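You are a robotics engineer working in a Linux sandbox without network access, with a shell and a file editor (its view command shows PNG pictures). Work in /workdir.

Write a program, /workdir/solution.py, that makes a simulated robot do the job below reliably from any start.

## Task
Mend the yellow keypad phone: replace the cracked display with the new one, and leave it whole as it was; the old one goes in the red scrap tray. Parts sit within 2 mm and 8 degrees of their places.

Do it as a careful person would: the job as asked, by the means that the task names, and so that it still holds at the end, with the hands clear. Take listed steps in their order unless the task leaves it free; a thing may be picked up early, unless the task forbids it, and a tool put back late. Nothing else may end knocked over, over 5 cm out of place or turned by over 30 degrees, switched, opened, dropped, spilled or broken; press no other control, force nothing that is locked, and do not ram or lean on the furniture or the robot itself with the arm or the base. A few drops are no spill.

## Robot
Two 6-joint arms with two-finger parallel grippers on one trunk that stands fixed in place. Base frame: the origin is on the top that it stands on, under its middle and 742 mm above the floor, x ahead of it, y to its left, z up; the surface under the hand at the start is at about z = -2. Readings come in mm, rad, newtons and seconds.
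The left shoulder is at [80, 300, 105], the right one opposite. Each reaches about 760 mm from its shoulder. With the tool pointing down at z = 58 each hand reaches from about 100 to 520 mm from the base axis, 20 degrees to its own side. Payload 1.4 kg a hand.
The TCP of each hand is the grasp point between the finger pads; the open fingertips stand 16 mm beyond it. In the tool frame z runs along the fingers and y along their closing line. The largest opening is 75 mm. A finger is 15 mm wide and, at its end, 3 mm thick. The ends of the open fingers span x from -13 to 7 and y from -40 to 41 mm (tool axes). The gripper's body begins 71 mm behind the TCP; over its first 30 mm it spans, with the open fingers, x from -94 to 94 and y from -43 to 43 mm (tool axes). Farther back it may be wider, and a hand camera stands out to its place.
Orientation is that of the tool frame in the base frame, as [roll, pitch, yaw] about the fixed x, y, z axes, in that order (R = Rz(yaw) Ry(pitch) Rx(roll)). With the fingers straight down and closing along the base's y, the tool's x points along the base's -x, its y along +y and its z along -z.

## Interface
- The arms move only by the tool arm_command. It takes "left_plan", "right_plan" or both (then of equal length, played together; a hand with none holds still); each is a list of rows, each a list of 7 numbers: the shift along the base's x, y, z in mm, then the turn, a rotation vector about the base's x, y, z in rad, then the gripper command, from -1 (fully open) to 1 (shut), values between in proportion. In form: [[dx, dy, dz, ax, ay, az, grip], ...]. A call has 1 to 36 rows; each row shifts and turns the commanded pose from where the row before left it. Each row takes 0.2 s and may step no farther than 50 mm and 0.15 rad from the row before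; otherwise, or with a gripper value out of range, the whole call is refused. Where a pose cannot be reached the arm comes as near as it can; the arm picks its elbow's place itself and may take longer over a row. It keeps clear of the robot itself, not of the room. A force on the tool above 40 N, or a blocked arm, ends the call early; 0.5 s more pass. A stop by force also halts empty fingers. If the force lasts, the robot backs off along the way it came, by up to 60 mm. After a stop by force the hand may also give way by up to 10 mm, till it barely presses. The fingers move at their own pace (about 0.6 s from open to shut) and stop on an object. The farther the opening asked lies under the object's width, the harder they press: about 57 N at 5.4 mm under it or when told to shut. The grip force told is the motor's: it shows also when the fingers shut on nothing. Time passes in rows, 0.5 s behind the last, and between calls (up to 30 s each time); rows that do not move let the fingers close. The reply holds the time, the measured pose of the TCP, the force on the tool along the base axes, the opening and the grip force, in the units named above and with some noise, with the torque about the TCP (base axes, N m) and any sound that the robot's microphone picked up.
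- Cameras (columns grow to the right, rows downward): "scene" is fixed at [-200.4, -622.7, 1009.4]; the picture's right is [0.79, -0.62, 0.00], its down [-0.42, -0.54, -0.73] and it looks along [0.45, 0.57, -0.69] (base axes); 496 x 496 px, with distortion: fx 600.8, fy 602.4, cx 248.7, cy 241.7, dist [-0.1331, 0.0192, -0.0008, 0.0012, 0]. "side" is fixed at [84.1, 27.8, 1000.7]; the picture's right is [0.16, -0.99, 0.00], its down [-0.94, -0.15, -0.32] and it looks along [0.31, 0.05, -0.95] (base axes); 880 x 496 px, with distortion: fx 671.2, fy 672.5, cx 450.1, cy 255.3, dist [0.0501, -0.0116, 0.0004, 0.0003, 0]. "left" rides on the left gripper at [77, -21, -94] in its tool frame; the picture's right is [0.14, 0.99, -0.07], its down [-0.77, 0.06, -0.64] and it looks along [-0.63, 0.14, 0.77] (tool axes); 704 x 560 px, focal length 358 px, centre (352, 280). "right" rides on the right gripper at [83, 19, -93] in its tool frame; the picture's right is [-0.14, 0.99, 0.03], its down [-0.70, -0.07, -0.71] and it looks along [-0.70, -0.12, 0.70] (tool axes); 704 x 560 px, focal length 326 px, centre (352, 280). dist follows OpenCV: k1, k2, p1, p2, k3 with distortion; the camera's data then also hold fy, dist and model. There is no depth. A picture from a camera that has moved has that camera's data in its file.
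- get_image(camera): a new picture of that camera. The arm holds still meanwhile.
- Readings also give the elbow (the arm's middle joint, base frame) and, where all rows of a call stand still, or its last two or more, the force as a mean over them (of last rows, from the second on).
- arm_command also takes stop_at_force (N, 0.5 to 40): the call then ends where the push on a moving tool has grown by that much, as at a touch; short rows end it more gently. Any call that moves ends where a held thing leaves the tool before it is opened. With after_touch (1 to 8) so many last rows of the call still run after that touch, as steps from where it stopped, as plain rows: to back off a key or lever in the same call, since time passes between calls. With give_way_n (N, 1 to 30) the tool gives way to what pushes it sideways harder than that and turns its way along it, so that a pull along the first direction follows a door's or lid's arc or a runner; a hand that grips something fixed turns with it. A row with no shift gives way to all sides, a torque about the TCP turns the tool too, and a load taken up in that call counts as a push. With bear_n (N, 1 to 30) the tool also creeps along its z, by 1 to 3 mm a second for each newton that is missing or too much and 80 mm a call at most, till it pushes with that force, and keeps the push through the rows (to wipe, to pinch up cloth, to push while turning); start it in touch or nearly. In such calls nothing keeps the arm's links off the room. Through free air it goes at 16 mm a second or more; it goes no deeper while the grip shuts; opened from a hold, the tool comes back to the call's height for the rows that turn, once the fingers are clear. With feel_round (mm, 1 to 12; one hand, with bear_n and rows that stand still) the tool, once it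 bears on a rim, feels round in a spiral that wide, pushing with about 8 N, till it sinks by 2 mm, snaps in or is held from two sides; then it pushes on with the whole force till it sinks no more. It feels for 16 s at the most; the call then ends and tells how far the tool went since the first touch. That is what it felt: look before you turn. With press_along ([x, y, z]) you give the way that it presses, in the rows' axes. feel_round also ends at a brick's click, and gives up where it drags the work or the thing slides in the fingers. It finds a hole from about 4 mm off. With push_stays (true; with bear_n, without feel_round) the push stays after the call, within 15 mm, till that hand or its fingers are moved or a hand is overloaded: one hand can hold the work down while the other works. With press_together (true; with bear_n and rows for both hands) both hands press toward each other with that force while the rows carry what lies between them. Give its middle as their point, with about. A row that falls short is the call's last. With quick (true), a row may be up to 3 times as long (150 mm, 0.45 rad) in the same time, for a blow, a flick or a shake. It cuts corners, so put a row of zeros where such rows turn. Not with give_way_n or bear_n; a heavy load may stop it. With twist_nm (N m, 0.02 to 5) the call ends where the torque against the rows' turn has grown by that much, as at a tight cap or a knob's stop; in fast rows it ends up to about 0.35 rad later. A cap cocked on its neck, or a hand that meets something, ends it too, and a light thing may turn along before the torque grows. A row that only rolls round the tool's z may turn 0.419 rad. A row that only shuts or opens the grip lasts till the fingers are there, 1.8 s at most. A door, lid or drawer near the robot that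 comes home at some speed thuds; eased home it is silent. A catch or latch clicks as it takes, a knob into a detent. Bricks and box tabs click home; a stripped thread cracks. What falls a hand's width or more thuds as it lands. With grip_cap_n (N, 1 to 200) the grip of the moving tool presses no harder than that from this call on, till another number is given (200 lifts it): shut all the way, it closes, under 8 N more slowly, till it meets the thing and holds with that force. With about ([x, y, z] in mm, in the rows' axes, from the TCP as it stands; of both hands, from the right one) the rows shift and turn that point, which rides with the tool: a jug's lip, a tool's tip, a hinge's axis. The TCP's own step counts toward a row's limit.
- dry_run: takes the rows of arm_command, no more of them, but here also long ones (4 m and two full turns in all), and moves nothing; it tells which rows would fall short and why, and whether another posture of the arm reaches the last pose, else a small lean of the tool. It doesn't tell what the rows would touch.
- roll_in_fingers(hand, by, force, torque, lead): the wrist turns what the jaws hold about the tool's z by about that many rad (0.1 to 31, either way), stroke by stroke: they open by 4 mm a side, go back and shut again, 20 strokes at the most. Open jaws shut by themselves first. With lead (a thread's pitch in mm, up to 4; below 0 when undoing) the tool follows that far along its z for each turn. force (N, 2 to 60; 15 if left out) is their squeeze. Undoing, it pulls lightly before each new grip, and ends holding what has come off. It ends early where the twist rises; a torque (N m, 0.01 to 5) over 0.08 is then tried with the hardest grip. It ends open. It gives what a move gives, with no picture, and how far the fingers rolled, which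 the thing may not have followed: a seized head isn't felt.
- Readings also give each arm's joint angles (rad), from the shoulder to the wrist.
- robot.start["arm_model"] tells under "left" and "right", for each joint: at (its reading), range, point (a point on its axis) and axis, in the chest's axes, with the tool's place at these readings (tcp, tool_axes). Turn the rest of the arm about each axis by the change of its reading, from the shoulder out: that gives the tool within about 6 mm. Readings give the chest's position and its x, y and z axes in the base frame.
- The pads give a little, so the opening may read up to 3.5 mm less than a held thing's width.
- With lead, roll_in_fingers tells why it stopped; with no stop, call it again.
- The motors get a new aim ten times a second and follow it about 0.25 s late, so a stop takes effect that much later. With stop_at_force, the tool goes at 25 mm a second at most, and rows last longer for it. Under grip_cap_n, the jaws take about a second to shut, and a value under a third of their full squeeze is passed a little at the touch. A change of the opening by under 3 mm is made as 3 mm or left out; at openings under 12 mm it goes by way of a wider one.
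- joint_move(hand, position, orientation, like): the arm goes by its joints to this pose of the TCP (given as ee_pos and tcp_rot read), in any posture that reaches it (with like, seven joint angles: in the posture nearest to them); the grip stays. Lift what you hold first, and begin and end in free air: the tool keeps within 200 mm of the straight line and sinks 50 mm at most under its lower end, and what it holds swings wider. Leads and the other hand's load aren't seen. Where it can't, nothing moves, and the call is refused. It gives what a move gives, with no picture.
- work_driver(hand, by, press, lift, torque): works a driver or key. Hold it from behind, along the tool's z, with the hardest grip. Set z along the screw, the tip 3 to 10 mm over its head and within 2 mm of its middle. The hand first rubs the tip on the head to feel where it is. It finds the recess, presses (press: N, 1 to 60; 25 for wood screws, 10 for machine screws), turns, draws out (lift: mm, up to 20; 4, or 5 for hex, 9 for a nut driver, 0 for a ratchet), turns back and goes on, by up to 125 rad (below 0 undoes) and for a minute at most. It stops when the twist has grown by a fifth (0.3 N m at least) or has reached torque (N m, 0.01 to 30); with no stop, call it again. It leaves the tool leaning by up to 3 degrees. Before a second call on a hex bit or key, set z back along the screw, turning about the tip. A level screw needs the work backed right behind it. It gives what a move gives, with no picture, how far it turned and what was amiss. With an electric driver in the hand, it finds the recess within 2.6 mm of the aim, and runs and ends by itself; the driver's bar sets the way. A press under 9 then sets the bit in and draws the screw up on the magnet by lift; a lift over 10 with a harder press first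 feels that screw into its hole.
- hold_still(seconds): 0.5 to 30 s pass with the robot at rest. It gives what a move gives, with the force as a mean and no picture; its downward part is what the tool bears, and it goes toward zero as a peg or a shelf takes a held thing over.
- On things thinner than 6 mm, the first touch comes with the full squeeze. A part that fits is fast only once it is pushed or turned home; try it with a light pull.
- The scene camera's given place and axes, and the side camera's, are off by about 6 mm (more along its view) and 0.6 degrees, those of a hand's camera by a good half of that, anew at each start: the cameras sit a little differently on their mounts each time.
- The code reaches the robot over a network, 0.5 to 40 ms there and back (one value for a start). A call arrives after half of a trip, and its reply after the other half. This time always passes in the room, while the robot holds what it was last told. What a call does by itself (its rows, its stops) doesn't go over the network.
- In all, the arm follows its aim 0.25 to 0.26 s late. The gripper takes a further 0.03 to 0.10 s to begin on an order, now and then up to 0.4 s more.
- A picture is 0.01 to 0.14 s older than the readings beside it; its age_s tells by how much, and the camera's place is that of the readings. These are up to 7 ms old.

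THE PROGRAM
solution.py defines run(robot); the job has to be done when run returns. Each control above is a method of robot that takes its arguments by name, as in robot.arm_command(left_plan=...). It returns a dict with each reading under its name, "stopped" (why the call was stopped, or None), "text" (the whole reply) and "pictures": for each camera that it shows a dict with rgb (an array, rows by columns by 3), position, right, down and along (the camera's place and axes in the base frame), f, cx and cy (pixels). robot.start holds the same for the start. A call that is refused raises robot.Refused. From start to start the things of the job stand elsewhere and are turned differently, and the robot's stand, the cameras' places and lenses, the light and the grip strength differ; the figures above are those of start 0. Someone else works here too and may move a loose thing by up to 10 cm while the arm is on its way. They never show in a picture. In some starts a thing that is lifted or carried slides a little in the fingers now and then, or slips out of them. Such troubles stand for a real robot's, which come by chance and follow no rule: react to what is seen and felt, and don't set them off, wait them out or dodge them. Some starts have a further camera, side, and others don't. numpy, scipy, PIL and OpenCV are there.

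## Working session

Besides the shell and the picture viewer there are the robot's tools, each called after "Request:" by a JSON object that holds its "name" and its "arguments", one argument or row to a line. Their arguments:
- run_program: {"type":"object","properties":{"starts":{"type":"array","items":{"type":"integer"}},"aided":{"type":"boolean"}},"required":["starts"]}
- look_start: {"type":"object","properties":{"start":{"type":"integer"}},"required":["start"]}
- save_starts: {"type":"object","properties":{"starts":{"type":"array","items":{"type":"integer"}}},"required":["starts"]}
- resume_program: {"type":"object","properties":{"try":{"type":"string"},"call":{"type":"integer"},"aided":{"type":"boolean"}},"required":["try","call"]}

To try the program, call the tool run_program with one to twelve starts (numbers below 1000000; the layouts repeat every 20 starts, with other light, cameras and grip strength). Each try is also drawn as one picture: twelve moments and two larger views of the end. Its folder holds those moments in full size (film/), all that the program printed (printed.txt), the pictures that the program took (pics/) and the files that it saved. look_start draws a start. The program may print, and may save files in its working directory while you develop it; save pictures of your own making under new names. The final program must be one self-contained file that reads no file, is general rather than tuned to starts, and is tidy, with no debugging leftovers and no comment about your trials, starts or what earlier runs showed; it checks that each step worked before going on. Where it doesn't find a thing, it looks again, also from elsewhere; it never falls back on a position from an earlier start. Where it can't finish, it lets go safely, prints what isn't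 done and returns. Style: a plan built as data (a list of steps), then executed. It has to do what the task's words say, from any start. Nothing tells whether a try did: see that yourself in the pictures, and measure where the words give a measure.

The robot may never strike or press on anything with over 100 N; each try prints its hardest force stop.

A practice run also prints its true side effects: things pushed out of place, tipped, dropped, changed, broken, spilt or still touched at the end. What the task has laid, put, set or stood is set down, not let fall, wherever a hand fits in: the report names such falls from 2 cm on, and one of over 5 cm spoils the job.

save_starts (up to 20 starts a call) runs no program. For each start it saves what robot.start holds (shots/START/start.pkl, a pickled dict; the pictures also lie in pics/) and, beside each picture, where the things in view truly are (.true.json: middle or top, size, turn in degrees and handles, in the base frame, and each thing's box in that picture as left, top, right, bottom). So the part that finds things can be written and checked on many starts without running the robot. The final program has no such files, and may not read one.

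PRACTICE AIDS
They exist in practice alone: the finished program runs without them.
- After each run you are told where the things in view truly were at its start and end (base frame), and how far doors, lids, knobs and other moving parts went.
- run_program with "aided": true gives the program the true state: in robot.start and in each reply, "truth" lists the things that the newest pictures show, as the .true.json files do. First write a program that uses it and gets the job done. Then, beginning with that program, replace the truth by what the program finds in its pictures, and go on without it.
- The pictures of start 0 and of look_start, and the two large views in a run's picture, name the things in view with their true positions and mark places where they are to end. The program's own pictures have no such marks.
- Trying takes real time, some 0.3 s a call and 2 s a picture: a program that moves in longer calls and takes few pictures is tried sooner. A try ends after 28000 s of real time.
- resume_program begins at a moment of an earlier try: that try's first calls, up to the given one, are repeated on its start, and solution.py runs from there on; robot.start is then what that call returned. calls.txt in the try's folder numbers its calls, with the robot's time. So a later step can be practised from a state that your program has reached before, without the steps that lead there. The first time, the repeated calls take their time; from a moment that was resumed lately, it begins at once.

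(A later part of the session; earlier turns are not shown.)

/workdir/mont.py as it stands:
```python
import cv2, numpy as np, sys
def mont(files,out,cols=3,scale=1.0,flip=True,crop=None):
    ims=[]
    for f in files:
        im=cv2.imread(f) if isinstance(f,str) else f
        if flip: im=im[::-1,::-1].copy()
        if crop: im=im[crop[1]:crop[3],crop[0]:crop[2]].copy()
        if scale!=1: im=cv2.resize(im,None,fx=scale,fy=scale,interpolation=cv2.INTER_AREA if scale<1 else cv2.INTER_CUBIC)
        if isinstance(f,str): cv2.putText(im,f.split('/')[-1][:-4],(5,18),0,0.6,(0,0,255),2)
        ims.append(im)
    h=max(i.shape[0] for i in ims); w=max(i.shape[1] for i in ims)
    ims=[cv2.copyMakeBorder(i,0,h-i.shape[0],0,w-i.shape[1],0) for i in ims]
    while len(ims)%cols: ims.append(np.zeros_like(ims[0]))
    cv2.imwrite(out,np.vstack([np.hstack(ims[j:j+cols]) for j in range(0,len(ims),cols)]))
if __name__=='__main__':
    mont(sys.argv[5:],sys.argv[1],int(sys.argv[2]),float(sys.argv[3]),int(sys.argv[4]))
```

View /workdir/tmp/m.png

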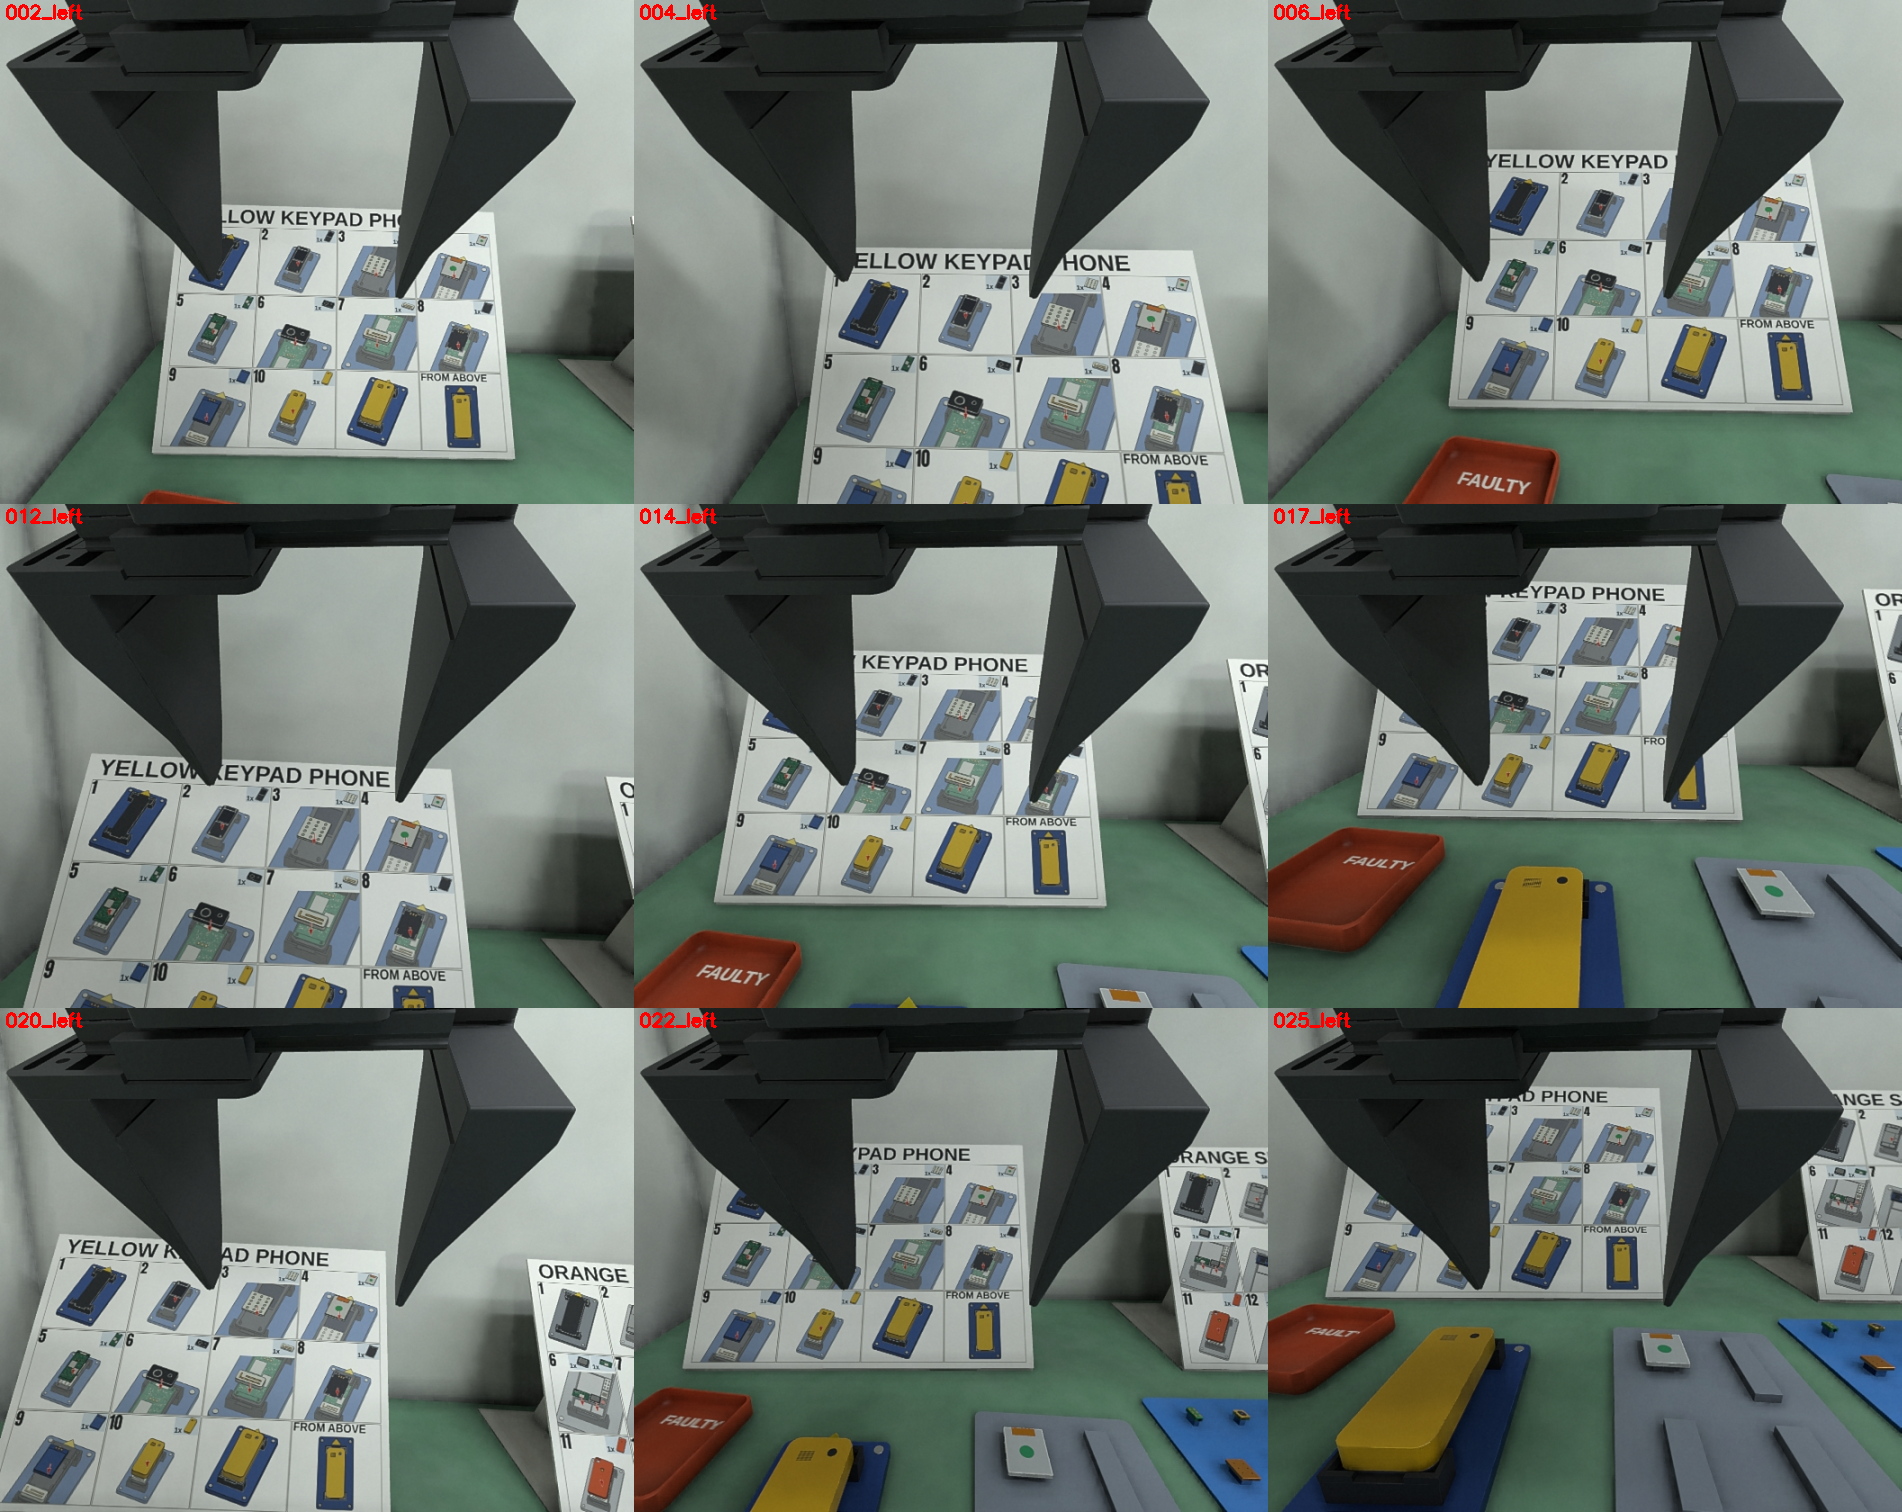

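```bash
cd /workdir; mkdir -p src; cat > src/kin.py <<'EOF'
import numpy as np, pickle, cv2
from scipy.spatial.transform import Rotation as Rot
DOWN=np.array([[-1,0,0],[0,1,0],[0,0,-1.]])
def rv(v): return Rot.from_rotvec(v).as_matrix()
def vec(R): return Rot.from_matrix(R).as_rotvec()
class Kin:
    def __init__(s,start,hand):
        m=start['arm_model'][hand]
        s.idx=[i for i,r in enumerate(m['range']) if r[1]>r[0]]
        c=np.array(start['chest position'])
        s.at=np.array(m['at'])[s.idx]; s.rng=np.array(m['range'])[s.idx]
        s.pt=np.array(m['point'])[s.idx]+c; s.ax=np.array(m['axis'])[s.idx]
        s.ax/=np.linalg.norm(s.ax,axis=1)[:,None]
        s.tcp=np.array(m['tcp'])+c; s.R=Rot.from_matrix(np.array(m['tool_axes']).T).as_matrix()
    def fk(s,q,jac=False):
        R=np.eye(3); t=np.zeros(3); A=[];P=[]
        for a,p,d in zip(s.ax,s.pt,q-s.at):
            A.append(R@a);P.append(R@p+t)
            Q=cv2.Rodrigues(a*d)[0]; t=t+R@(p-Q@p); R=R@Q
        p=R@s.tcp+t
        if not jac: return p,R@s.R
        A=np.array(A);P=np.array(P)
        return p,R@s.R,np.vstack([np.cross(A,p-P).T,A.T])
    def ik(s,p,R,q=None):
        q=s.at.copy() if q is None else np.array(q)
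        for i in range(40):
            p0,R0,J=s.fk(q,True)
            e=np.r_[p-p0,vec(R@R0.T)]
            if np.abs(e[:3]).max()<1e-3 and np.abs(e[3:]).max()<1e-6: break
            d=np.linalg.lstsq(J,e,rcond=None)[0]
            q=q+d*min(1,0.3/np.abs(d).max())
        return q
    def ok(s,p,R):
        q=s.ik(p,R); return np.linalg.norm(s.fk(q)[0]-p)<.1 and (q>s.rng[:,0]+.01).all() and (q<s.rng[:,1]-.01).all()
EOF
python3 -c "
import sys; sys.path.insert(0,'src')
from kin import *
s=pickle.load(open('shots/0/start.pkl','rb')); k=Kin(s,'left')
np.set_printoptions(precision=3,suppress=True)
p,R=k.fk(np.array([0.023, 0.134, 1.005, 1.506, 1.562, 0.017])); print(p,Rot.from_matrix(R).as_euler('xyz'))
print(Rot.from_matrix(k.R).as_euler('xyz'))
for r in range(150,640,40):
    zs=[z for z in range(0,400,10) if k.ok(np.array([60+r,300,z]),DOWN)]
    print(r,(min(zs),max(zs)) if zs else None,k.ik(np.array([60+r,300,40]),DOWN))
for pit in (0.3,0.5,0.7,1.0):
  print(pit,[(x,max([z for z in range(0,600,10) if k.ok(np.array([x,300,z]),rv([0,-pit,0])@DOWN)]+[0])) for x in range(400,700,50)])
"

```

```text
[388.298 290.263 291.468] [-3.124  0.496  3.138]
[-3.12   0.    -3.139]
150 (0, 160) [ 0.    -0.249  2.385  1.006  1.571  0.   ]
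190 (0, 170) [ 0.    -0.085  2.251  0.975  1.571  0.   ]
230 (0, 170) [0.    0.067 2.101 0.974 1.571 0.   ]
270 (0, 170) [0.    0.213 1.932 0.996 1.571 0.   ]
310 (0, 160) [0.    0.357 1.743 1.041 1.571 0.   ]
350 (0, 140) [0.    0.506 1.527 1.108 1.571 0.   ]
390 (0, 110) [0.    0.669 1.268 1.204 1.571 0.   ]
430 (0, 70) [0.    0.87  0.921 1.351 1.571 0.   ]
470 (0, 0) [0.    1.264 0.171 1.707 1.571 0.   ]
510 None [0.    1.303 0.139 1.7   1.571 0.   ]
550 None [0.    1.319 0.139 1.683 1.57  0.   ]
590 None [0.001 1.329 0.139 1.674 1.569 0.001]
630 None [0.001 1.333 0.139 1.669 1.568 0.001]
0.3 [(400, 230), (450, 210), (500, 180), (550, 120), (600, 20), (650, 0)]
0.5 [(400, 290), (450, 270), (500, 250), (550, 200), (600, 130), (650, 20)]
0.7 [(400, 350), (450, 330), (500, 310), (550, 270), (600, 220), (650, 140)]
1.0 [(400, 430), (450, 410), (500, 390), (550, 360), (600, 320), (650, 270)]
```

```bash
cd /workdir; cat > src/ex2.py <<'EOF'
def run(robot):
    s=robot.start
    K=Kin(s,'left')
    st={'p':np.array(s['left_ee_pos']),'R':Rot.from_euler('xyz',s['left_tcp_rot']).as_matrix()}
    log=[]
    def go(p,R,g=-1,step=30):
        p=np.array(p,float)
        d=np.array(p)-st['p']; w=vec(R@st['R'].T)
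        n=int(max(1,np.ceil(np.linalg.norm(d)/step),np.ceil(np.linalg.norm(w)/0.1)))
        if not all(K.ok(st['p']+d*i/n,rv(w*i/n)@st['R']) for i in range(1,n+1)):
            print('unreachable',p); return
        r=robot.arm_command(left_plan=[[*(d/n),*(w/n),g]]*n+[[0,0,0,0,0,0,g]]*2)
        st['p']=np.array(p,float); st['R']=R; st['r']=r
        Rm=Rot.from_euler('xyz',r['left_tcp_rot']).as_matrix()
        print('go',p,'->',np.round(np.array(r['left_ee_pos'])-p,1),np.round(np.degrees(vec(Rm@R.T)),2),r['left_contact_force'],r['stopped'],np.round(np.array(r['left_joint angles'])[K.idx]-K.ik(p,R),3))
        return r
    def pic():
        r=robot.get_image(camera='left'); log.append({**st['r'],**r}); return r
    P=lambda a: rv([0,-a,0])@DOWN
    go([450,290,180],P(.7))
    for (x,z,a),ys in (((615,180,.7),(420,320,220,130)),((575,125,.5),(130,220,320,420)),((525,60,.3),(420,320,220,130))):
        for y in ys:
            go([x-(y-277)*0.087-(10 if y<150 else 0),y,z],P(a+(0.15 if y<150 else 0))); pic()
    go([450,200,100],P(.2))
    go([360,244,140],DOWN); pic()
    for p in ([330,244,120],[330,244,90],[360,244,70],[390,244,70],[310,244,70],[360,150,70],[360,91,100],[300,70,100],[400,91,60]):
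        go(p,DOWN); pic()
    go([360,244,100],DOWN)
    for a in (1.4,-1.4):
        go([360,244,70],rv([0,0,a])@DOWN); pic()
    go([360,244,100],DOWN)
    for g in (-.5,0,.5,1):
        r=go([360,244,100],DOWN,g);r=go([360,244,100],DOWN,g); print(r['left_opening'],r['left_grip_force']);pic()
    pickle.dump([{k:(v if k!='pictures' else {c:{a:b for a,b in q.items() if a!='rgb'} for c,q in v.items()}) for k,v in r.items()} for r in log],open('log.pkl','wb'))
EOF
cat src/kin.py src/ex2.py > solution.py
```

```text
(no output)
```

Request:
{"name": "run_program", "arguments": {
  "starts": [0],
  "aided": true
}}

```text
start 0: the program ran to its end; ended at 66 s after 64 calls; force stops 0; side effects: none; picture: runs/003_start0/film.png
truly, at the start (base frame, mm): new display middle [440.0, 91.0, 11.0], turned -90.0 degrees; keypad phone front middle [360.0, 244.0, 27.0], turned -86.0 degrees; yellow phone cover middle [360.0, 244.0, 31.0], turned -86.0 degrees; red scrap tray top [424.0, 398.0, 2.0], turned -93.0 degrees; small main board middle [445.0, -197.0, 11.0], turned -86.0 degrees; small phone frame middle [333.0, -206.0, 11.0], turned -86.0 degrees; red scrap tray middle [424.0, 398.0, 9.0], turned -93.0 degrees; rear camera middle [503.0, -211.0, 12.0], turned -86.0 degrees; blue parts mat middle [391.0, -150.0, 4.0], turned -86.0 degrees; phone earpiece middle [500.0, -165.0, 11.0], turned -86.0 degrees; sim reader middle [380.0, -128.0, 11.0], turned -86.0 degrees; large shield middle [441.0, -126.0, 11.0], turned -86.0 degrees; vibration motor middle [328.0, -132.0, 11.0], turned -86.0 degrees; front camera middle [497.0, -119.0, 11.0], turned -86.0 degrees; leaflet middle [638.0, 277.0, 128.0], turned -85.0 degrees; memory card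 reader middle [377.0, -82.0, 11.0], turned -86.0 degrees
truly, at the end (base frame, mm): new display middle [440.0, 91.0, 11.0], turned -90.0 degrees; keypad phone front middle [360.0, 244.0, 27.0], turned -86.0 degrees; yellow phone cover middle [360.0, 244.0, 31.0], turned -86.0 degrees; red scrap tray top [424.0, 398.0, 2.0], turned -93.0 degrees; small main board middle [445.0, -197.0, 11.0], turned -86.0 degrees; small phone frame middle [333.0, -206.0, 11.0], turned -86.0 degrees; rear camera middle [503.0, -211.0, 12.0], turned -86.0 degrees; blue parts mat middle [391.0, -150.0, 4.0], turned -86.0 degrees; red scrap tray middle [424.0, 398.0, 9.0], turned -93.0 degrees; phone earpiece middle [500.0, -165.0, 11.0], turned -86.0 degrees; sim reader middle [380.0, -128.0, 11.0], turned -86.0 degrees; large shield middle [441.0, -126.0, 11.0], turned -86.0 degrees; vibration motor middle [328.0, -132.0, 11.0], turned -86.0 degrees; grey parts mat middle [352.0, 59.0, 4.0], turned -90.0 degrees; front camera middle [497.0, -119.0, 11.0], turned -86.0 degrees; memory card reader middle [377.0, -82.0, 11.0], turned -86.0 degrees
0.2 ] [4.8, -0.8, 2.5] None [-0.006  0.01  -0.008  0.015  0.019 -0.001]
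go [360. 244.  70.] -> [-11.2   2.9   0.1] [1.4  1.21 0.48] [-6.5, 0.4, -1.8] None [ 0.007 -0.02   0.031  0.014  0.021  0.015]
go [390. 244.  70.] -> [-0.4 -2.9  1. ] [ 1.01 -1.31  0.39] [-7.9, 1.6, -2.4] None [ 0.015 -0.018  0.02  -0.019  0.021  0.022]
go [310. 244.  70.] -> [ 1.2  6.5 -0.7] [1.41 1.2  0.08] [5.8, 0.0, 1.1] None [-0.012  0.025 -0.02   0.021  0.019 -0.008]
go [360. 150.  70.] -> [1.4 4.6 1. ] [ 0.38 -1.43 -0.02] [-5.7, 4.1, -2.7] None [-0.006 -0.021  0.022 -0.021  0.016 -0.006]
go [360.  91. 100.] -> [0.5 4.5 1.7] [-0.04 -1.49 -0.09] [-6.4, 4.6, -3.5] None [-0.005 -0.029  0.034 -0.025  0.014 -0.007]
go [300.  70. 100.] -> [ 1.7  5.  -4.7] [ 1.7   1.09 -0.22] [6.9, -3.7, 1.8] None [-0.009  0.027 -0.015  0.021  0.01  -0.013]
go [400.  91.  60.] -> [-8.9  6.   2.9] [1.12 0.29 0.49] [-7.9, 3.7, -2.0] None [ 0.003 -0.035  0.048  0.002  0.014  0.012]
go [360. 244. 100.] -> [ 6.8  1.8 -3.2] [ 1.12 -0.22  0.61] [5.5, -2.0, 0.8] None [-0.     0.023 -0.018 -0.005  0.021  0.012]
go [360. 244.  70.] -> [-1.3  0.7 -3.3] [ 1.06  1.94 -1.33] [7.1, -0.7, 1.8] None [ 0.008  0.03  -0.024  0.029  0.017 -0.013]
go [360. 244.  70.] -> [ 1.   4.9 -1.8] [1.15 1.06 1.24] [6.8, -0.4, 0.5] None [-0.009  0.025 -0.018  0.017  0.014  0.012]
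go [360. 244. 100.] -> [-1.2  2.  -0.9] [ 0.71 -0.93 -1.4 ] [-6.6, 1.4, -2.7] None [ 0.005 -0.018  0.023 -0.019  0.016 -0.018]
go [360. 244. 100.] -> [-1.2  1.5 -0.9] [ 0.77 -0.92 -0.72] [-6.7, 1.4, -2.8] None [ 0.005 -0.018  0.023 -0.019  0.016 -0.007]
go [360. 244. 100.] -> [-1.2  1.5 -0.9] [ 0.77 -0.92 -0.72] [-6.9, 0.5, -3.3] None [ 0.005 -0.018  0.023 -0.019  0.016 -0.007]
55.9 0.0
go [360. 244. 100.] -> [-0.9  1.5 -0.8] [ 0.77 -0.92 -0.72] [-7.3, 1.5, -3.3] None [ 0.005 -0.017  0.022 -0.018  0.016 -0.006]
go [360. 244. 100.] -> [-0.9  1.5 -0.8] [ 0.77 -0.92 -0.72] [-6.4, 0.6, -3.9] None [ 0.005 -0.017  0.022 -0.018  0.016 -0.006]
38.1 0.0
go [360. 244. 100.] -> [-0.9  1.5 -0.8] [ 0.77 -0.92 -0.72] [-5.5, 0.5, -2.7] None [ 0.005 -0.017  0.022 -0.019  0.016 -0.006]
go [360. 244. 100.] -> [-0.9  1.5 -0.8] [ 0.77 -0.92 -0.72] [-6.6, 0.5, -3.5] None [ 0.005 -0.017  0.022 -0.019  0.016 -0.006]
18.9 0.0
go [360. 244. 100.] -> [-0.9  1.5 -0.8] [ 0.77 -0.92 -0.6 ] [-6.2, 0.9, -3.5] None [ 0.005 -0.017  0.022 -0.019  0.016 -0.006]
go [360. 244. 100.] -> [-0.9  1.5 -0.8] [ 0.77 -0.92 -0.6 ] [-6.0, 0.6, -2.7] None [ 0.005 -0.017  0.022 -0.019  0.016 -0.006]
0.0 44.3
```

```bash
cd /workdir; head -18 runs/003_start0/printed.txt; F=($(ls runs/003_start0/pics/*_left.png)); python3 mont.py tmp/m.png 3 1 1 ${F[@]:1:6}; python3 mont.py tmp/m2.png 3 1 1 ${F[@]:7:6}; echo ${#F[@]}
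```

```text
go [450. 290. 180.] -> [-1.   1.4 -2. ] [-0.78  1.66 -0.55] [6.4, 1.6, 3.9] None [-0.015  0.02  -0.025  0.034 -0.025 -0.008]
go [602.559 420.    180.   ] -> [ 0.   1.9 14.8] [ 0.89 -2.12  0.87] [-6.8, -2.7, -3.5] None [ 0.    -0.033  0.018 -0.025  0.016  0.008]
go [611.259 320.    180.   ] -> [ -4.5  -2.8 -19.3] [-0.69  3.1  -1.05] [10.8, 0.8, 3.5] None [-0.     0.02   0.022  0.013 -0.019 -0.008]
go [619.959 220.    180.   ] -> [-3.1 -1.2  8.9] [-0.77 -1.43 -1.04] [-10.3, 1.8, -4.8] None [-0.002 -0.075  0.118 -0.069 -0.021 -0.01 ]
go [617.789 130.    180.   ] -> [ -0.7   2.  -18.9] [ 0.64  2.8  -0.92] [12.6, -4.5, 4.0] None [-0.009  0.033 -0.008  0.021 -0.021 -0.013]
go [577.789 130.    125.   ] -> [12.   6.6 -8. ] [ 1.12 -0.46  0.65] [11.4, -3.3, 2.8] None [-0.013  0.045 -0.041 -0.008  0.016 -0.013]
go [579.959 220.    125.   ] -> [-0.3  1.4  0.4] [ 0.68 -0.57  0.98] [-8.6, 1.5, -4.4] None [ 0.003 -0.016  0.029 -0.019  0.022  0.011]
go [571.259 320.    125.   ] -> [ -1.3   1.5 -13.7] [0.78 2.35 1.13] [11.6, -0.4, 3.2] None [ 0.004  0.037 -0.018  0.022  0.024  0.013]
go [562.559 420.    125.   ] -> [-2.   2.1 -7.6] [0.63 0.63 1.06] [-4.3, -1.5, -2.4] None [ 0.001 -0.008  0.042 -0.026  0.021  0.011]
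go [512.559 420.     60.   ] -> [-0.1 -7.4 -5.5] [-1.24  0.97 -0.05] [7.8, 2.1, 2.5] None [ 0.008  0.019 -0.011  0.013 -0.016  0.011]
go [521.259 320.     60.   ] -> [ -5.1  -0.5 -15.5] [-1.07  2.3  -0.8 ] [10.8, 1.5, 1.1] None [-0.005  0.026  0.013  0.002 -0.02  -0.014]
go [529.959 220.     60.   ] -> [-1.2 -1.3  5.1] [-1.08 -1.43 -0.95] [-10.1, 1.9, -3.0] None [-0.002 -0.038  0.047 -0.038 -0.019 -0.014]
go [527.789 130.     60.   ] -> [-1.9 -1.4  1.7] [-0.7   0.98 -0.83] [4.4, -0.5, 2.7] None [-0.005  0.006 -0.02   0.025 -0.023 -0.008]
go [450. 200. 100.] -> [ 9.3 -1.6 -8.9] [ 1.1  -0.51  0.61] [9.1, -2.4, 1.0] None [ 0.006  0.034 -0.017 -0.022  0.025  0.015]
go [360. 244. 140.] -> [ 7.7  0.2 -4.4] [ 1.13 -0.8   0.5 ] [6.5, -2.5, 2.3] None [ 0.005  0.019 -0.009 -0.02   0.021  0.014]
go [330. 244. 120.] -> [-0.7  5.1 -2.8] [1.41 1.38 0.19] [6.9, -1.2, 2.2] None [-0.006  0.019 -0.009  0.015  0.019 -0.002]
go [330. 244.  90.] -> [-0.9  5.3 -0.5] [1.29 0.8  0.2 ] [4.8, -0.8, 2.5] None [-0.006  0.01  -0.008  0.015  0.019 -0.001]
go [360. 244.  70.] -> [-11.2   2.9   0.1] [1.4  1.21 0.48] [-6.5, 0.4, -1.8] None [ 0.007 -0.02   0.031  0.014  0.021  0.015]
29
```

View /workdir/tmp/m.png

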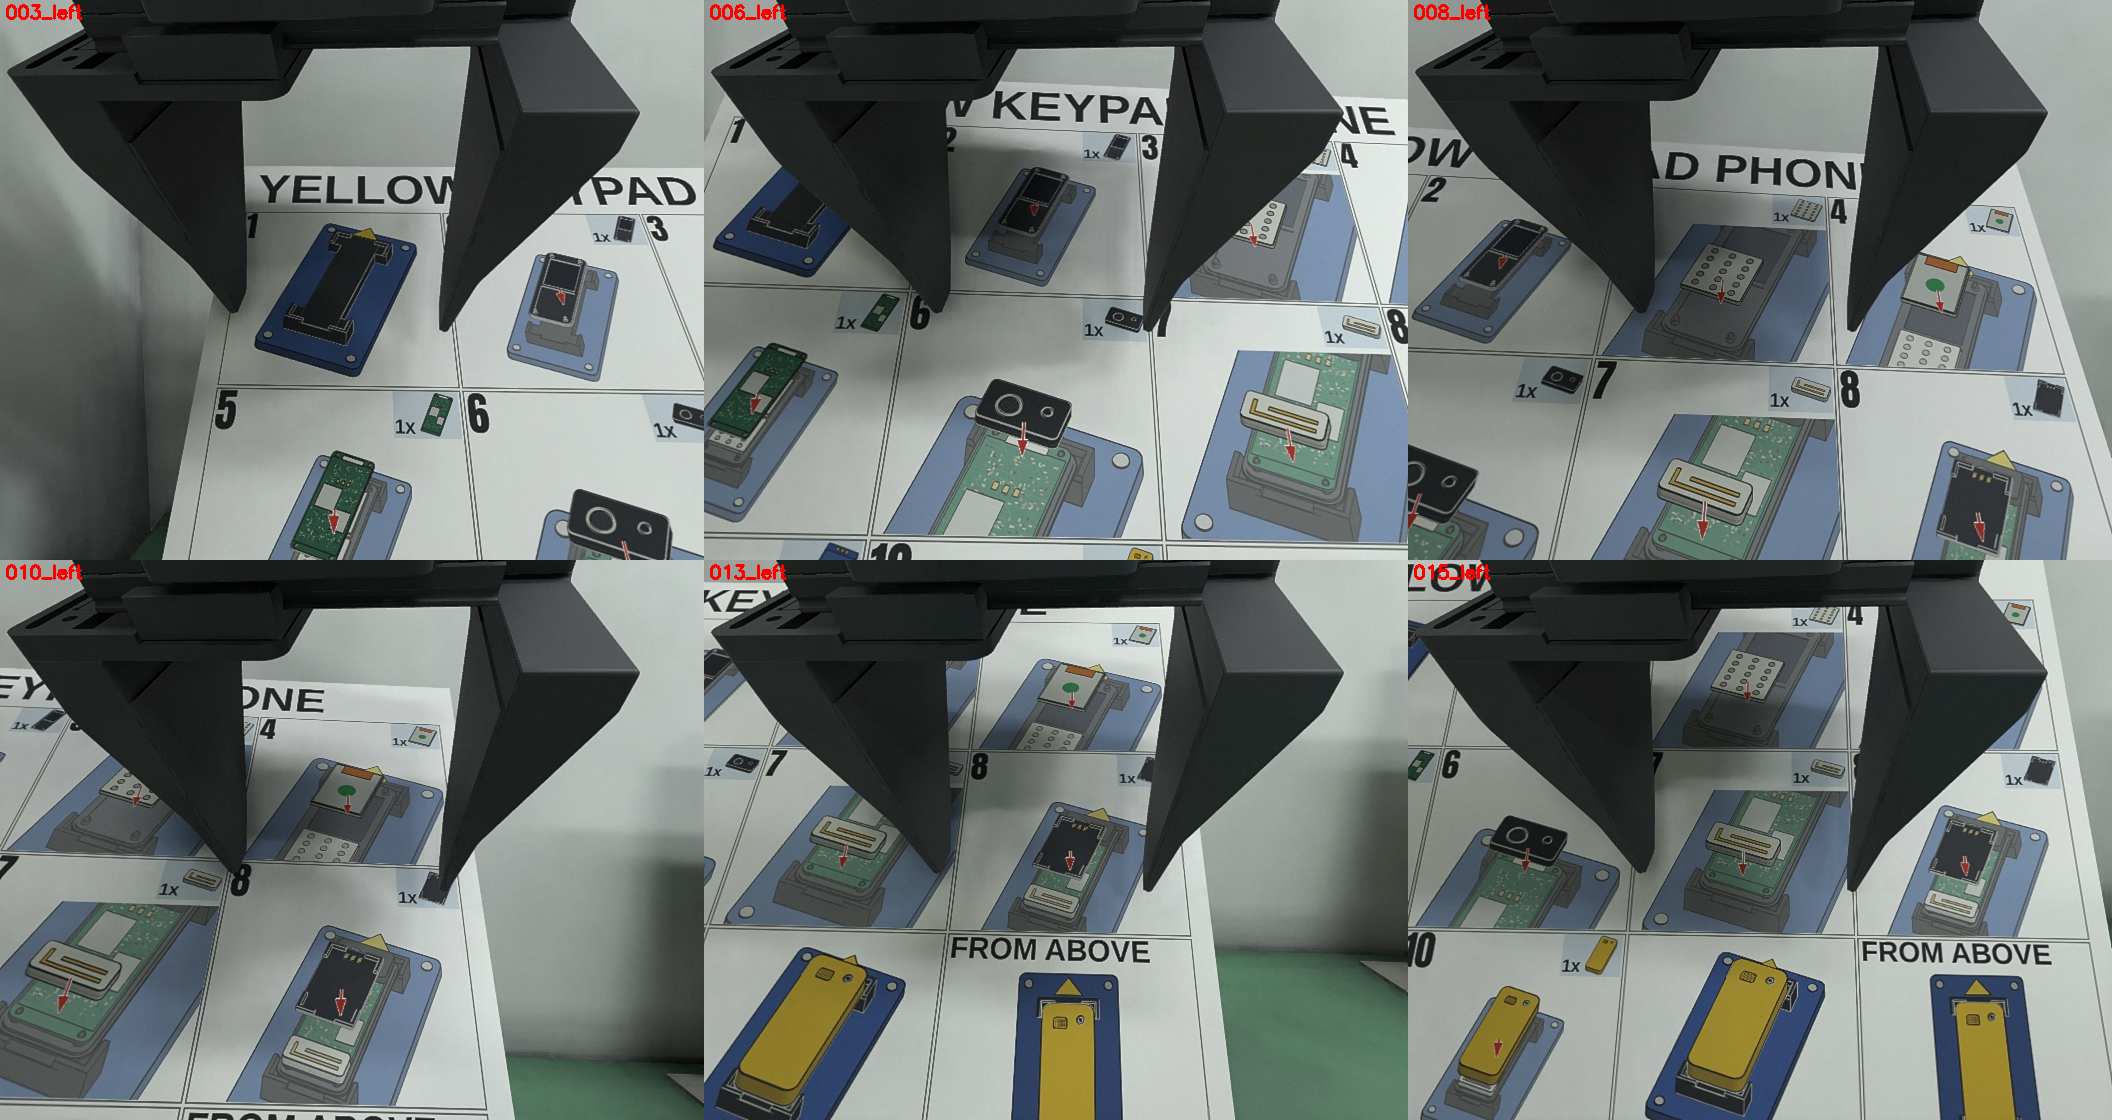

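```bash
cd /workdir; F=($(ls runs/003_start0/pics/*_left.png)); python3 mont.py tmp/m.png 3 1 1 ${F[14]} ${F[18]} ${F[21]} ${F[22]} ${F[23]} ${F[24]}; python3 mont.py tmp/m2.png 3 0.8 1  ${F[26]} ${F[28]} ${F[9]}
```

```text
(no output)
```

View /workdir/tmp/m.png

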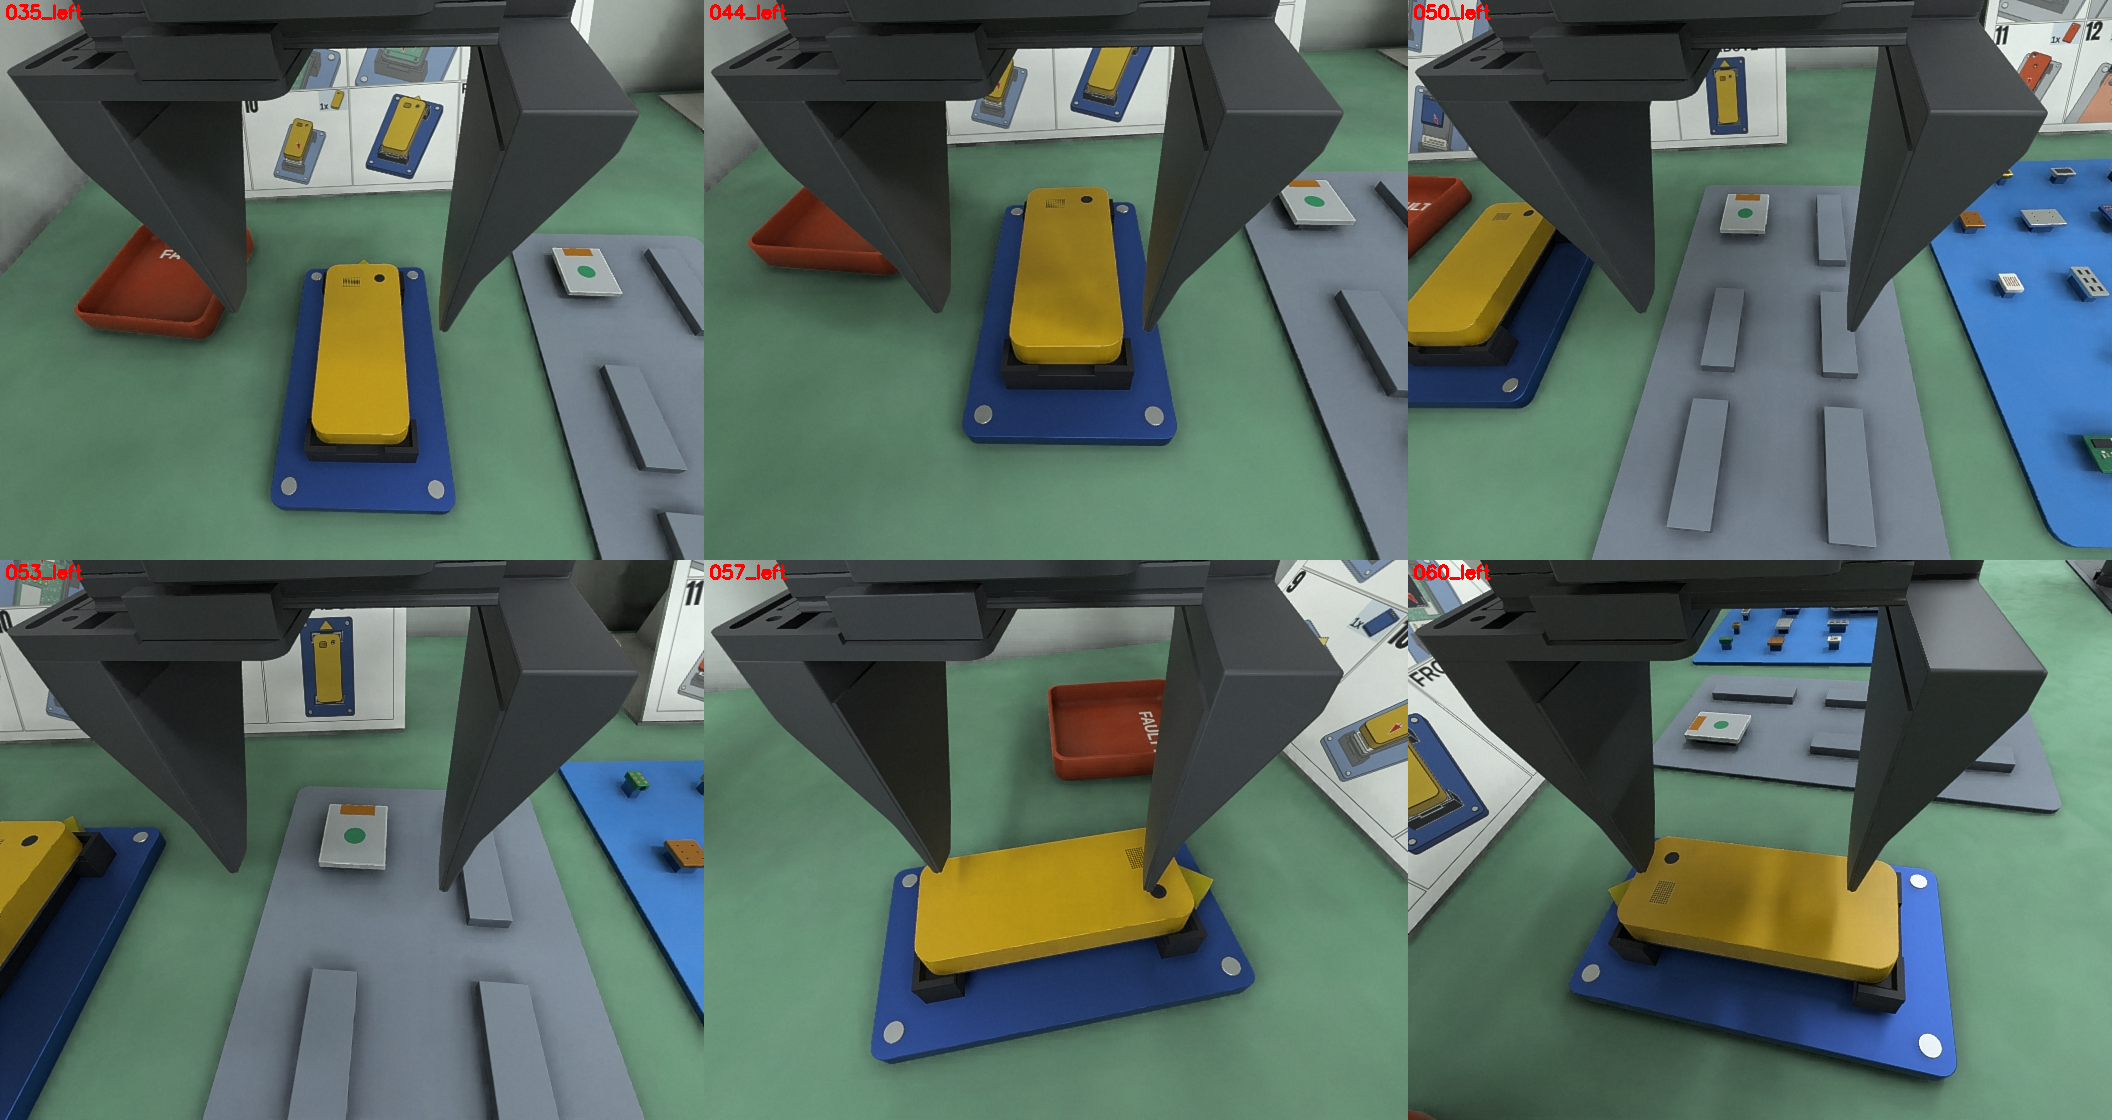

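View /workdir/tmp/m2.png

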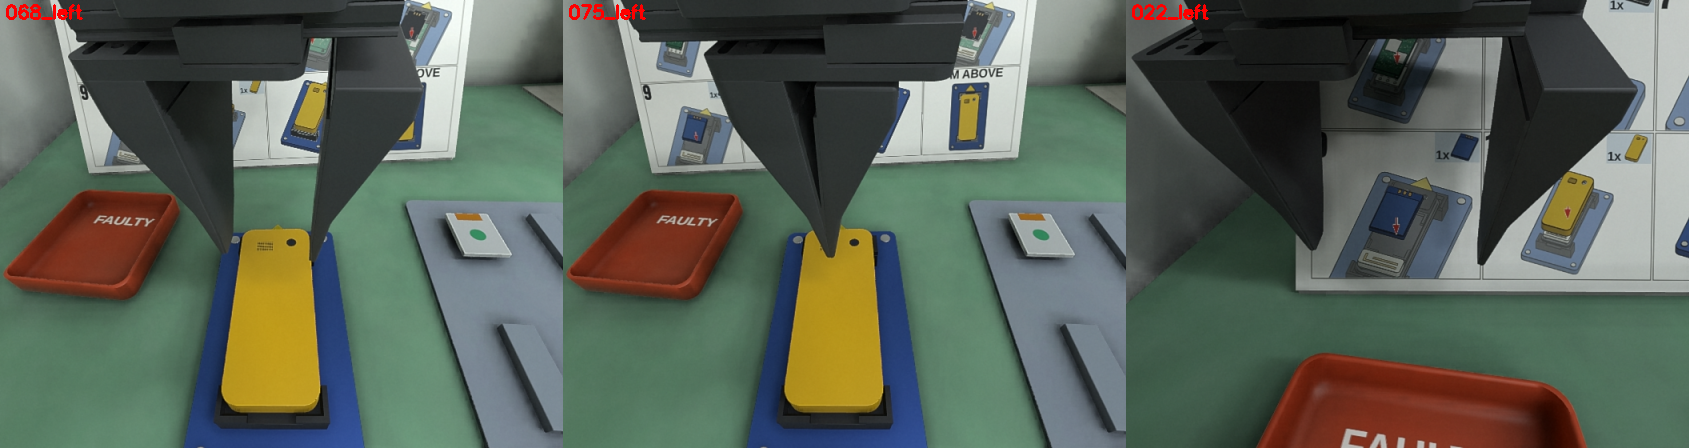

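```bash
cd /workdir; cat > src/logw.py <<'EOF'
class Logged:
    def __init__(s,robot):
        s._r=robot; s.start=robot.start; s.Refused=robot.Refused; s.log=[('start',{},s._slim(robot.start))]
    def _slim(s,r):
        return {k:(v if k!='pictures' else {c:{a:b for a,b in q.items() if a!='rgb'} for c,q in v.items()}) for k,v in r.items()}
    def __getattr__(s,n):
        f=getattr(s._r,n)
        def g(**k):
            r=f(**k); s.log.append((n,k,s._slim(r))); return r
        return g
    def note(s,**k): s.log.append(('note',k,{}))
    def save(s): pickle.dump(s.log,open('log.pkl','wb'))
def run(robot):
    robot=Logged(robot)
    try: main(robot)
    finally: robot.save()
EOF
cat > src/ex3.py <<'EOF'
def main(robot):
    s=robot.start
    K=Kin(s,'left')
    st={'p':np.array(s['left_ee_pos']),'R':Rot.from_euler('xyz',s['left_tcp_rot']).as_matrix()}
    def go(p,R,g=-1,step=30,still=0):
        p=np.array(p,float)
        d=np.array(p)-st['p']; w=vec(R@st['R'].T)
        n=int(max(1,np.ceil(np.linalg.norm(d)/step),np.ceil(np.linalg.norm(w)/0.1)))
        r=robot.arm_command(left_plan=[[*(d/n),*(w/n),g]]*n+[[0,0,0,0,0,0,g]]*still)
        st['p']=p; st['R']=R
        robot.note(qc=K.ik(p,R))
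        return r
    go([350,244,105],DOWN)
    q=K.ik(st['p'],st['R'])
    for j in range(6):
        for i,sg in enumerate([1]*12+[-1]*24+[1]*24+[-1]*12):
            q[j]+=sg*0.004
            go(*K.fk(q))
            if i%4==3: robot.get_image(camera='left')
EOF
cat src/kin.py src/logw.py src/ex3.py > solution.py
```

```text
(no output)
```

Request:
{"name": "run_program", "arguments": {
  "starts": [0],
  "aided": true
}}

```text
start 0: the program ran to its end; ended at 315 s after 541 calls; force stops 0; side effects: none; picture: runs/004_start0/film.png
truly, at the start (base frame, mm): new display middle [440.0, 91.0, 11.0], turned -90.0 degrees; keypad phone front middle [360.0, 244.0, 27.0], turned -86.0 degrees; yellow phone cover middle [360.0, 244.0, 31.0], turned -86.0 degrees; red scrap tray top [424.0, 398.0, 2.0], turned -93.0 degrees; small main board middle [445.0, -197.0, 11.0], turned -86.0 degrees; small phone frame middle [333.0, -206.0, 11.0], turned -86.0 degrees; red scrap tray middle [424.0, 398.0, 9.0], turned -93.0 degrees; rear camera middle [503.0, -211.0, 12.0], turned -86.0 degrees; blue parts mat middle [391.0, -150.0, 4.0], turned -86.0 degrees; phone earpiece middle [500.0, -165.0, 11.0], turned -86.0 degrees; sim reader middle [380.0, -128.0, 11.0], turned -86.0 degrees; large shield middle [441.0, -126.0, 11.0], turned -86.0 degrees; vibration motor middle [328.0, -132.0, 11.0], turned -86.0 degrees; front camera middle [497.0, -119.0, 11.0], turned -86.0 degrees; leaflet middle [638.0, 277.0, 128.0], turned -85.0 degrees; memory card reader middle [377.0, -82.0, 11.0], turned -86.0 degrees
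truly, at the end (base frame, mm): new display middle [440.0, 91.0, 11.0], turned -90.0 degrees; keypad phone front middle [360.0, 244.0, 27.0], turned -86.0 degrees; yellow phone cover middle [360.0, 244.0, 31.0], turned -86.0 degrees; red scrap tray top [424.0, 398.0, 2.0], turned -93.0 degrees; small main board middle [445.0, -197.0, 11.0], turned -86.0 degrees; small phone frame middle [333.0, -206.0, 11.0], turned -86.0 degrees; rear camera middle [503.0, -211.0, 12.0], turned -86.0 degrees; blue parts mat middle [391.0, -150.0, 4.0], turned -86.0 degrees; phone earpiece middle [500.0, -165.0, 11.0], turned -86.0 degrees; red scrap tray middle [424.0, 398.0, 9.0], turned -93.0 degrees; sim reader middle [380.0, -128.0, 11.0], turned -86.0 degrees; large shield middle [441.0, -126.0, 11.0], turned -86.0 degrees; vibration motor middle [328.0, -132.0, 11.0], turned -86.0 degrees; grey parts mat middle [352.0, 59.0, 4.0], turned -90.0 degrees; front camera middle [497.0, -119.0, 11.0], turned -86.0 degrees; memory card reader middle [377.0, -82.0, 11.0], turned -86.0 degrees
```

```bash
python3 -c "import matplotlib; print(matplotlib.__version__)"; which gcc g++
```

```text
Traceback (most recent call last):
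  File "<string>", line 1, in <module>
    import matplotlib; print(matplotlib.__version__)
    ^^^^^^^^^^^^^^^^^
ModuleNotFoundError: No module named 'matplotlib'
which: no gcc in (/usr/local/sbin:/usr/local/bin:/usr/sbin:/usr/bin:/sbin:/bin)
which: no g++ in (/usr/local/sbin:/usr/local/bin:/usr/sbin:/usr/bin:/sbin:/bin)
```

```bash
cd /workdir; cat > plot.py <<'EOF'
import cv2, numpy as np
COL=[(200,0,0),(0,0,220),(0,150,0),(200,0,200),(0,150,200),(100,100,100),(150,150,0)]
def panel(series,title='',w=420,h=300,line=True):
    im=np.full((h,w,3),255,np.uint8)
    xs=np.concatenate([np.asarray(s[0],float) for s in series]); ys=np.concatenate([np.asarray(s[1],float) for s in series])
    x0,x1,y0,y1=np.nanmin(xs),np.nanmax(xs)+1e-9,np.nanmin(ys),np.nanmax(ys)+1e-9
    f=lambda x,y:(int(45+(x-x0)/(x1-x0)*(w-55)),int(h-22-(y-y0)/(y1-y0)*(h-42)))
    def ticks(a,b):
        st=10**np.floor(np.log10((b-a)/3)); st*=5 if (b-a)/st>15 else 2 if (b-a)/st>7 else 1
        return np.arange(np.ceil(a/st),b/st)*st
    for t in ticks(x0,x1): cv2.line(im,f(t,y0),f(t,y1),(225,225,225)); cv2.putText(im,'%.4g'%t,(f(t,y0)[0]-12,h-6),0,.35,(0,0,0))
    for t in ticks(y0,y1): cv2.line(im,f(x0,t),f(x1,t),(225,225,225)); cv2.putText(im,'%.4g'%t,(1,f(x0,t)[1]+4),0,.35,(0,0,0))
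    for k,s in enumerate(series):
        P=[f(x,y) for x,y in zip(*s) if np.isfinite(y)]
        for p in P: cv2.circle(im,p,2,COL[k%7],-1)
        if line: cv2.polylines(im,[np.array(P)],False,COL[k%7],1,cv2.LINE_AA)
    cv2.putText(im,title,(50,14),0,.45,(0,0,0))
    return im
def grid(ps,out,cols=3):
    ps=list(ps)
    while len(ps)%cols: ps.append(np.full_like(ps[0],255))
    cv2.imwrite(out,np.vstack([np.hstack(ps[j:j+cols]) for j in range(0,len(ps),cols)]))
EOF
cat > tmp/a.py <<'EOF'
import sys; sys.path[:0]=['src','.']
from kin import *; from plot import *
np.set_printoptions(precision=3,suppress=True,linewidth=170)
L=pickle.load(open('runs/004_start0/log.pkl','rb')); K=Kin(L[0][2],'left')
Q=[];C=[];T=[]
for i,(n,k,r) in enumerate(L):
    if n=='arm_command':
        q=np.array(r['left_joint angles'])[K.idx]; Q.append(q); C.append(L[i+1][1]['qc'])
        J=K.fk(q,True)[2]; T.append(J.T@np.r_[np.array(r['left_contact_force'])/1000,r['left_wrist_torque']])
Q,C,T=map(np.array,(Q,C,T)); t=np.arange(len(Q))
grid([panel([(t,1000*(C[:,j]-C[0,j])),(t,1000*(Q[:,j]-C[0,j]))],f'j{j}',600,260) for j in range(6)]+[panel([(1000*(Q-C)[:,j],T[:,j])],f'tau{j} vs q-c',600,260,False) for j in range(6)],'tmp/p.png')
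EOF
python3 tmp/a.py
```

```text
(no output)
```

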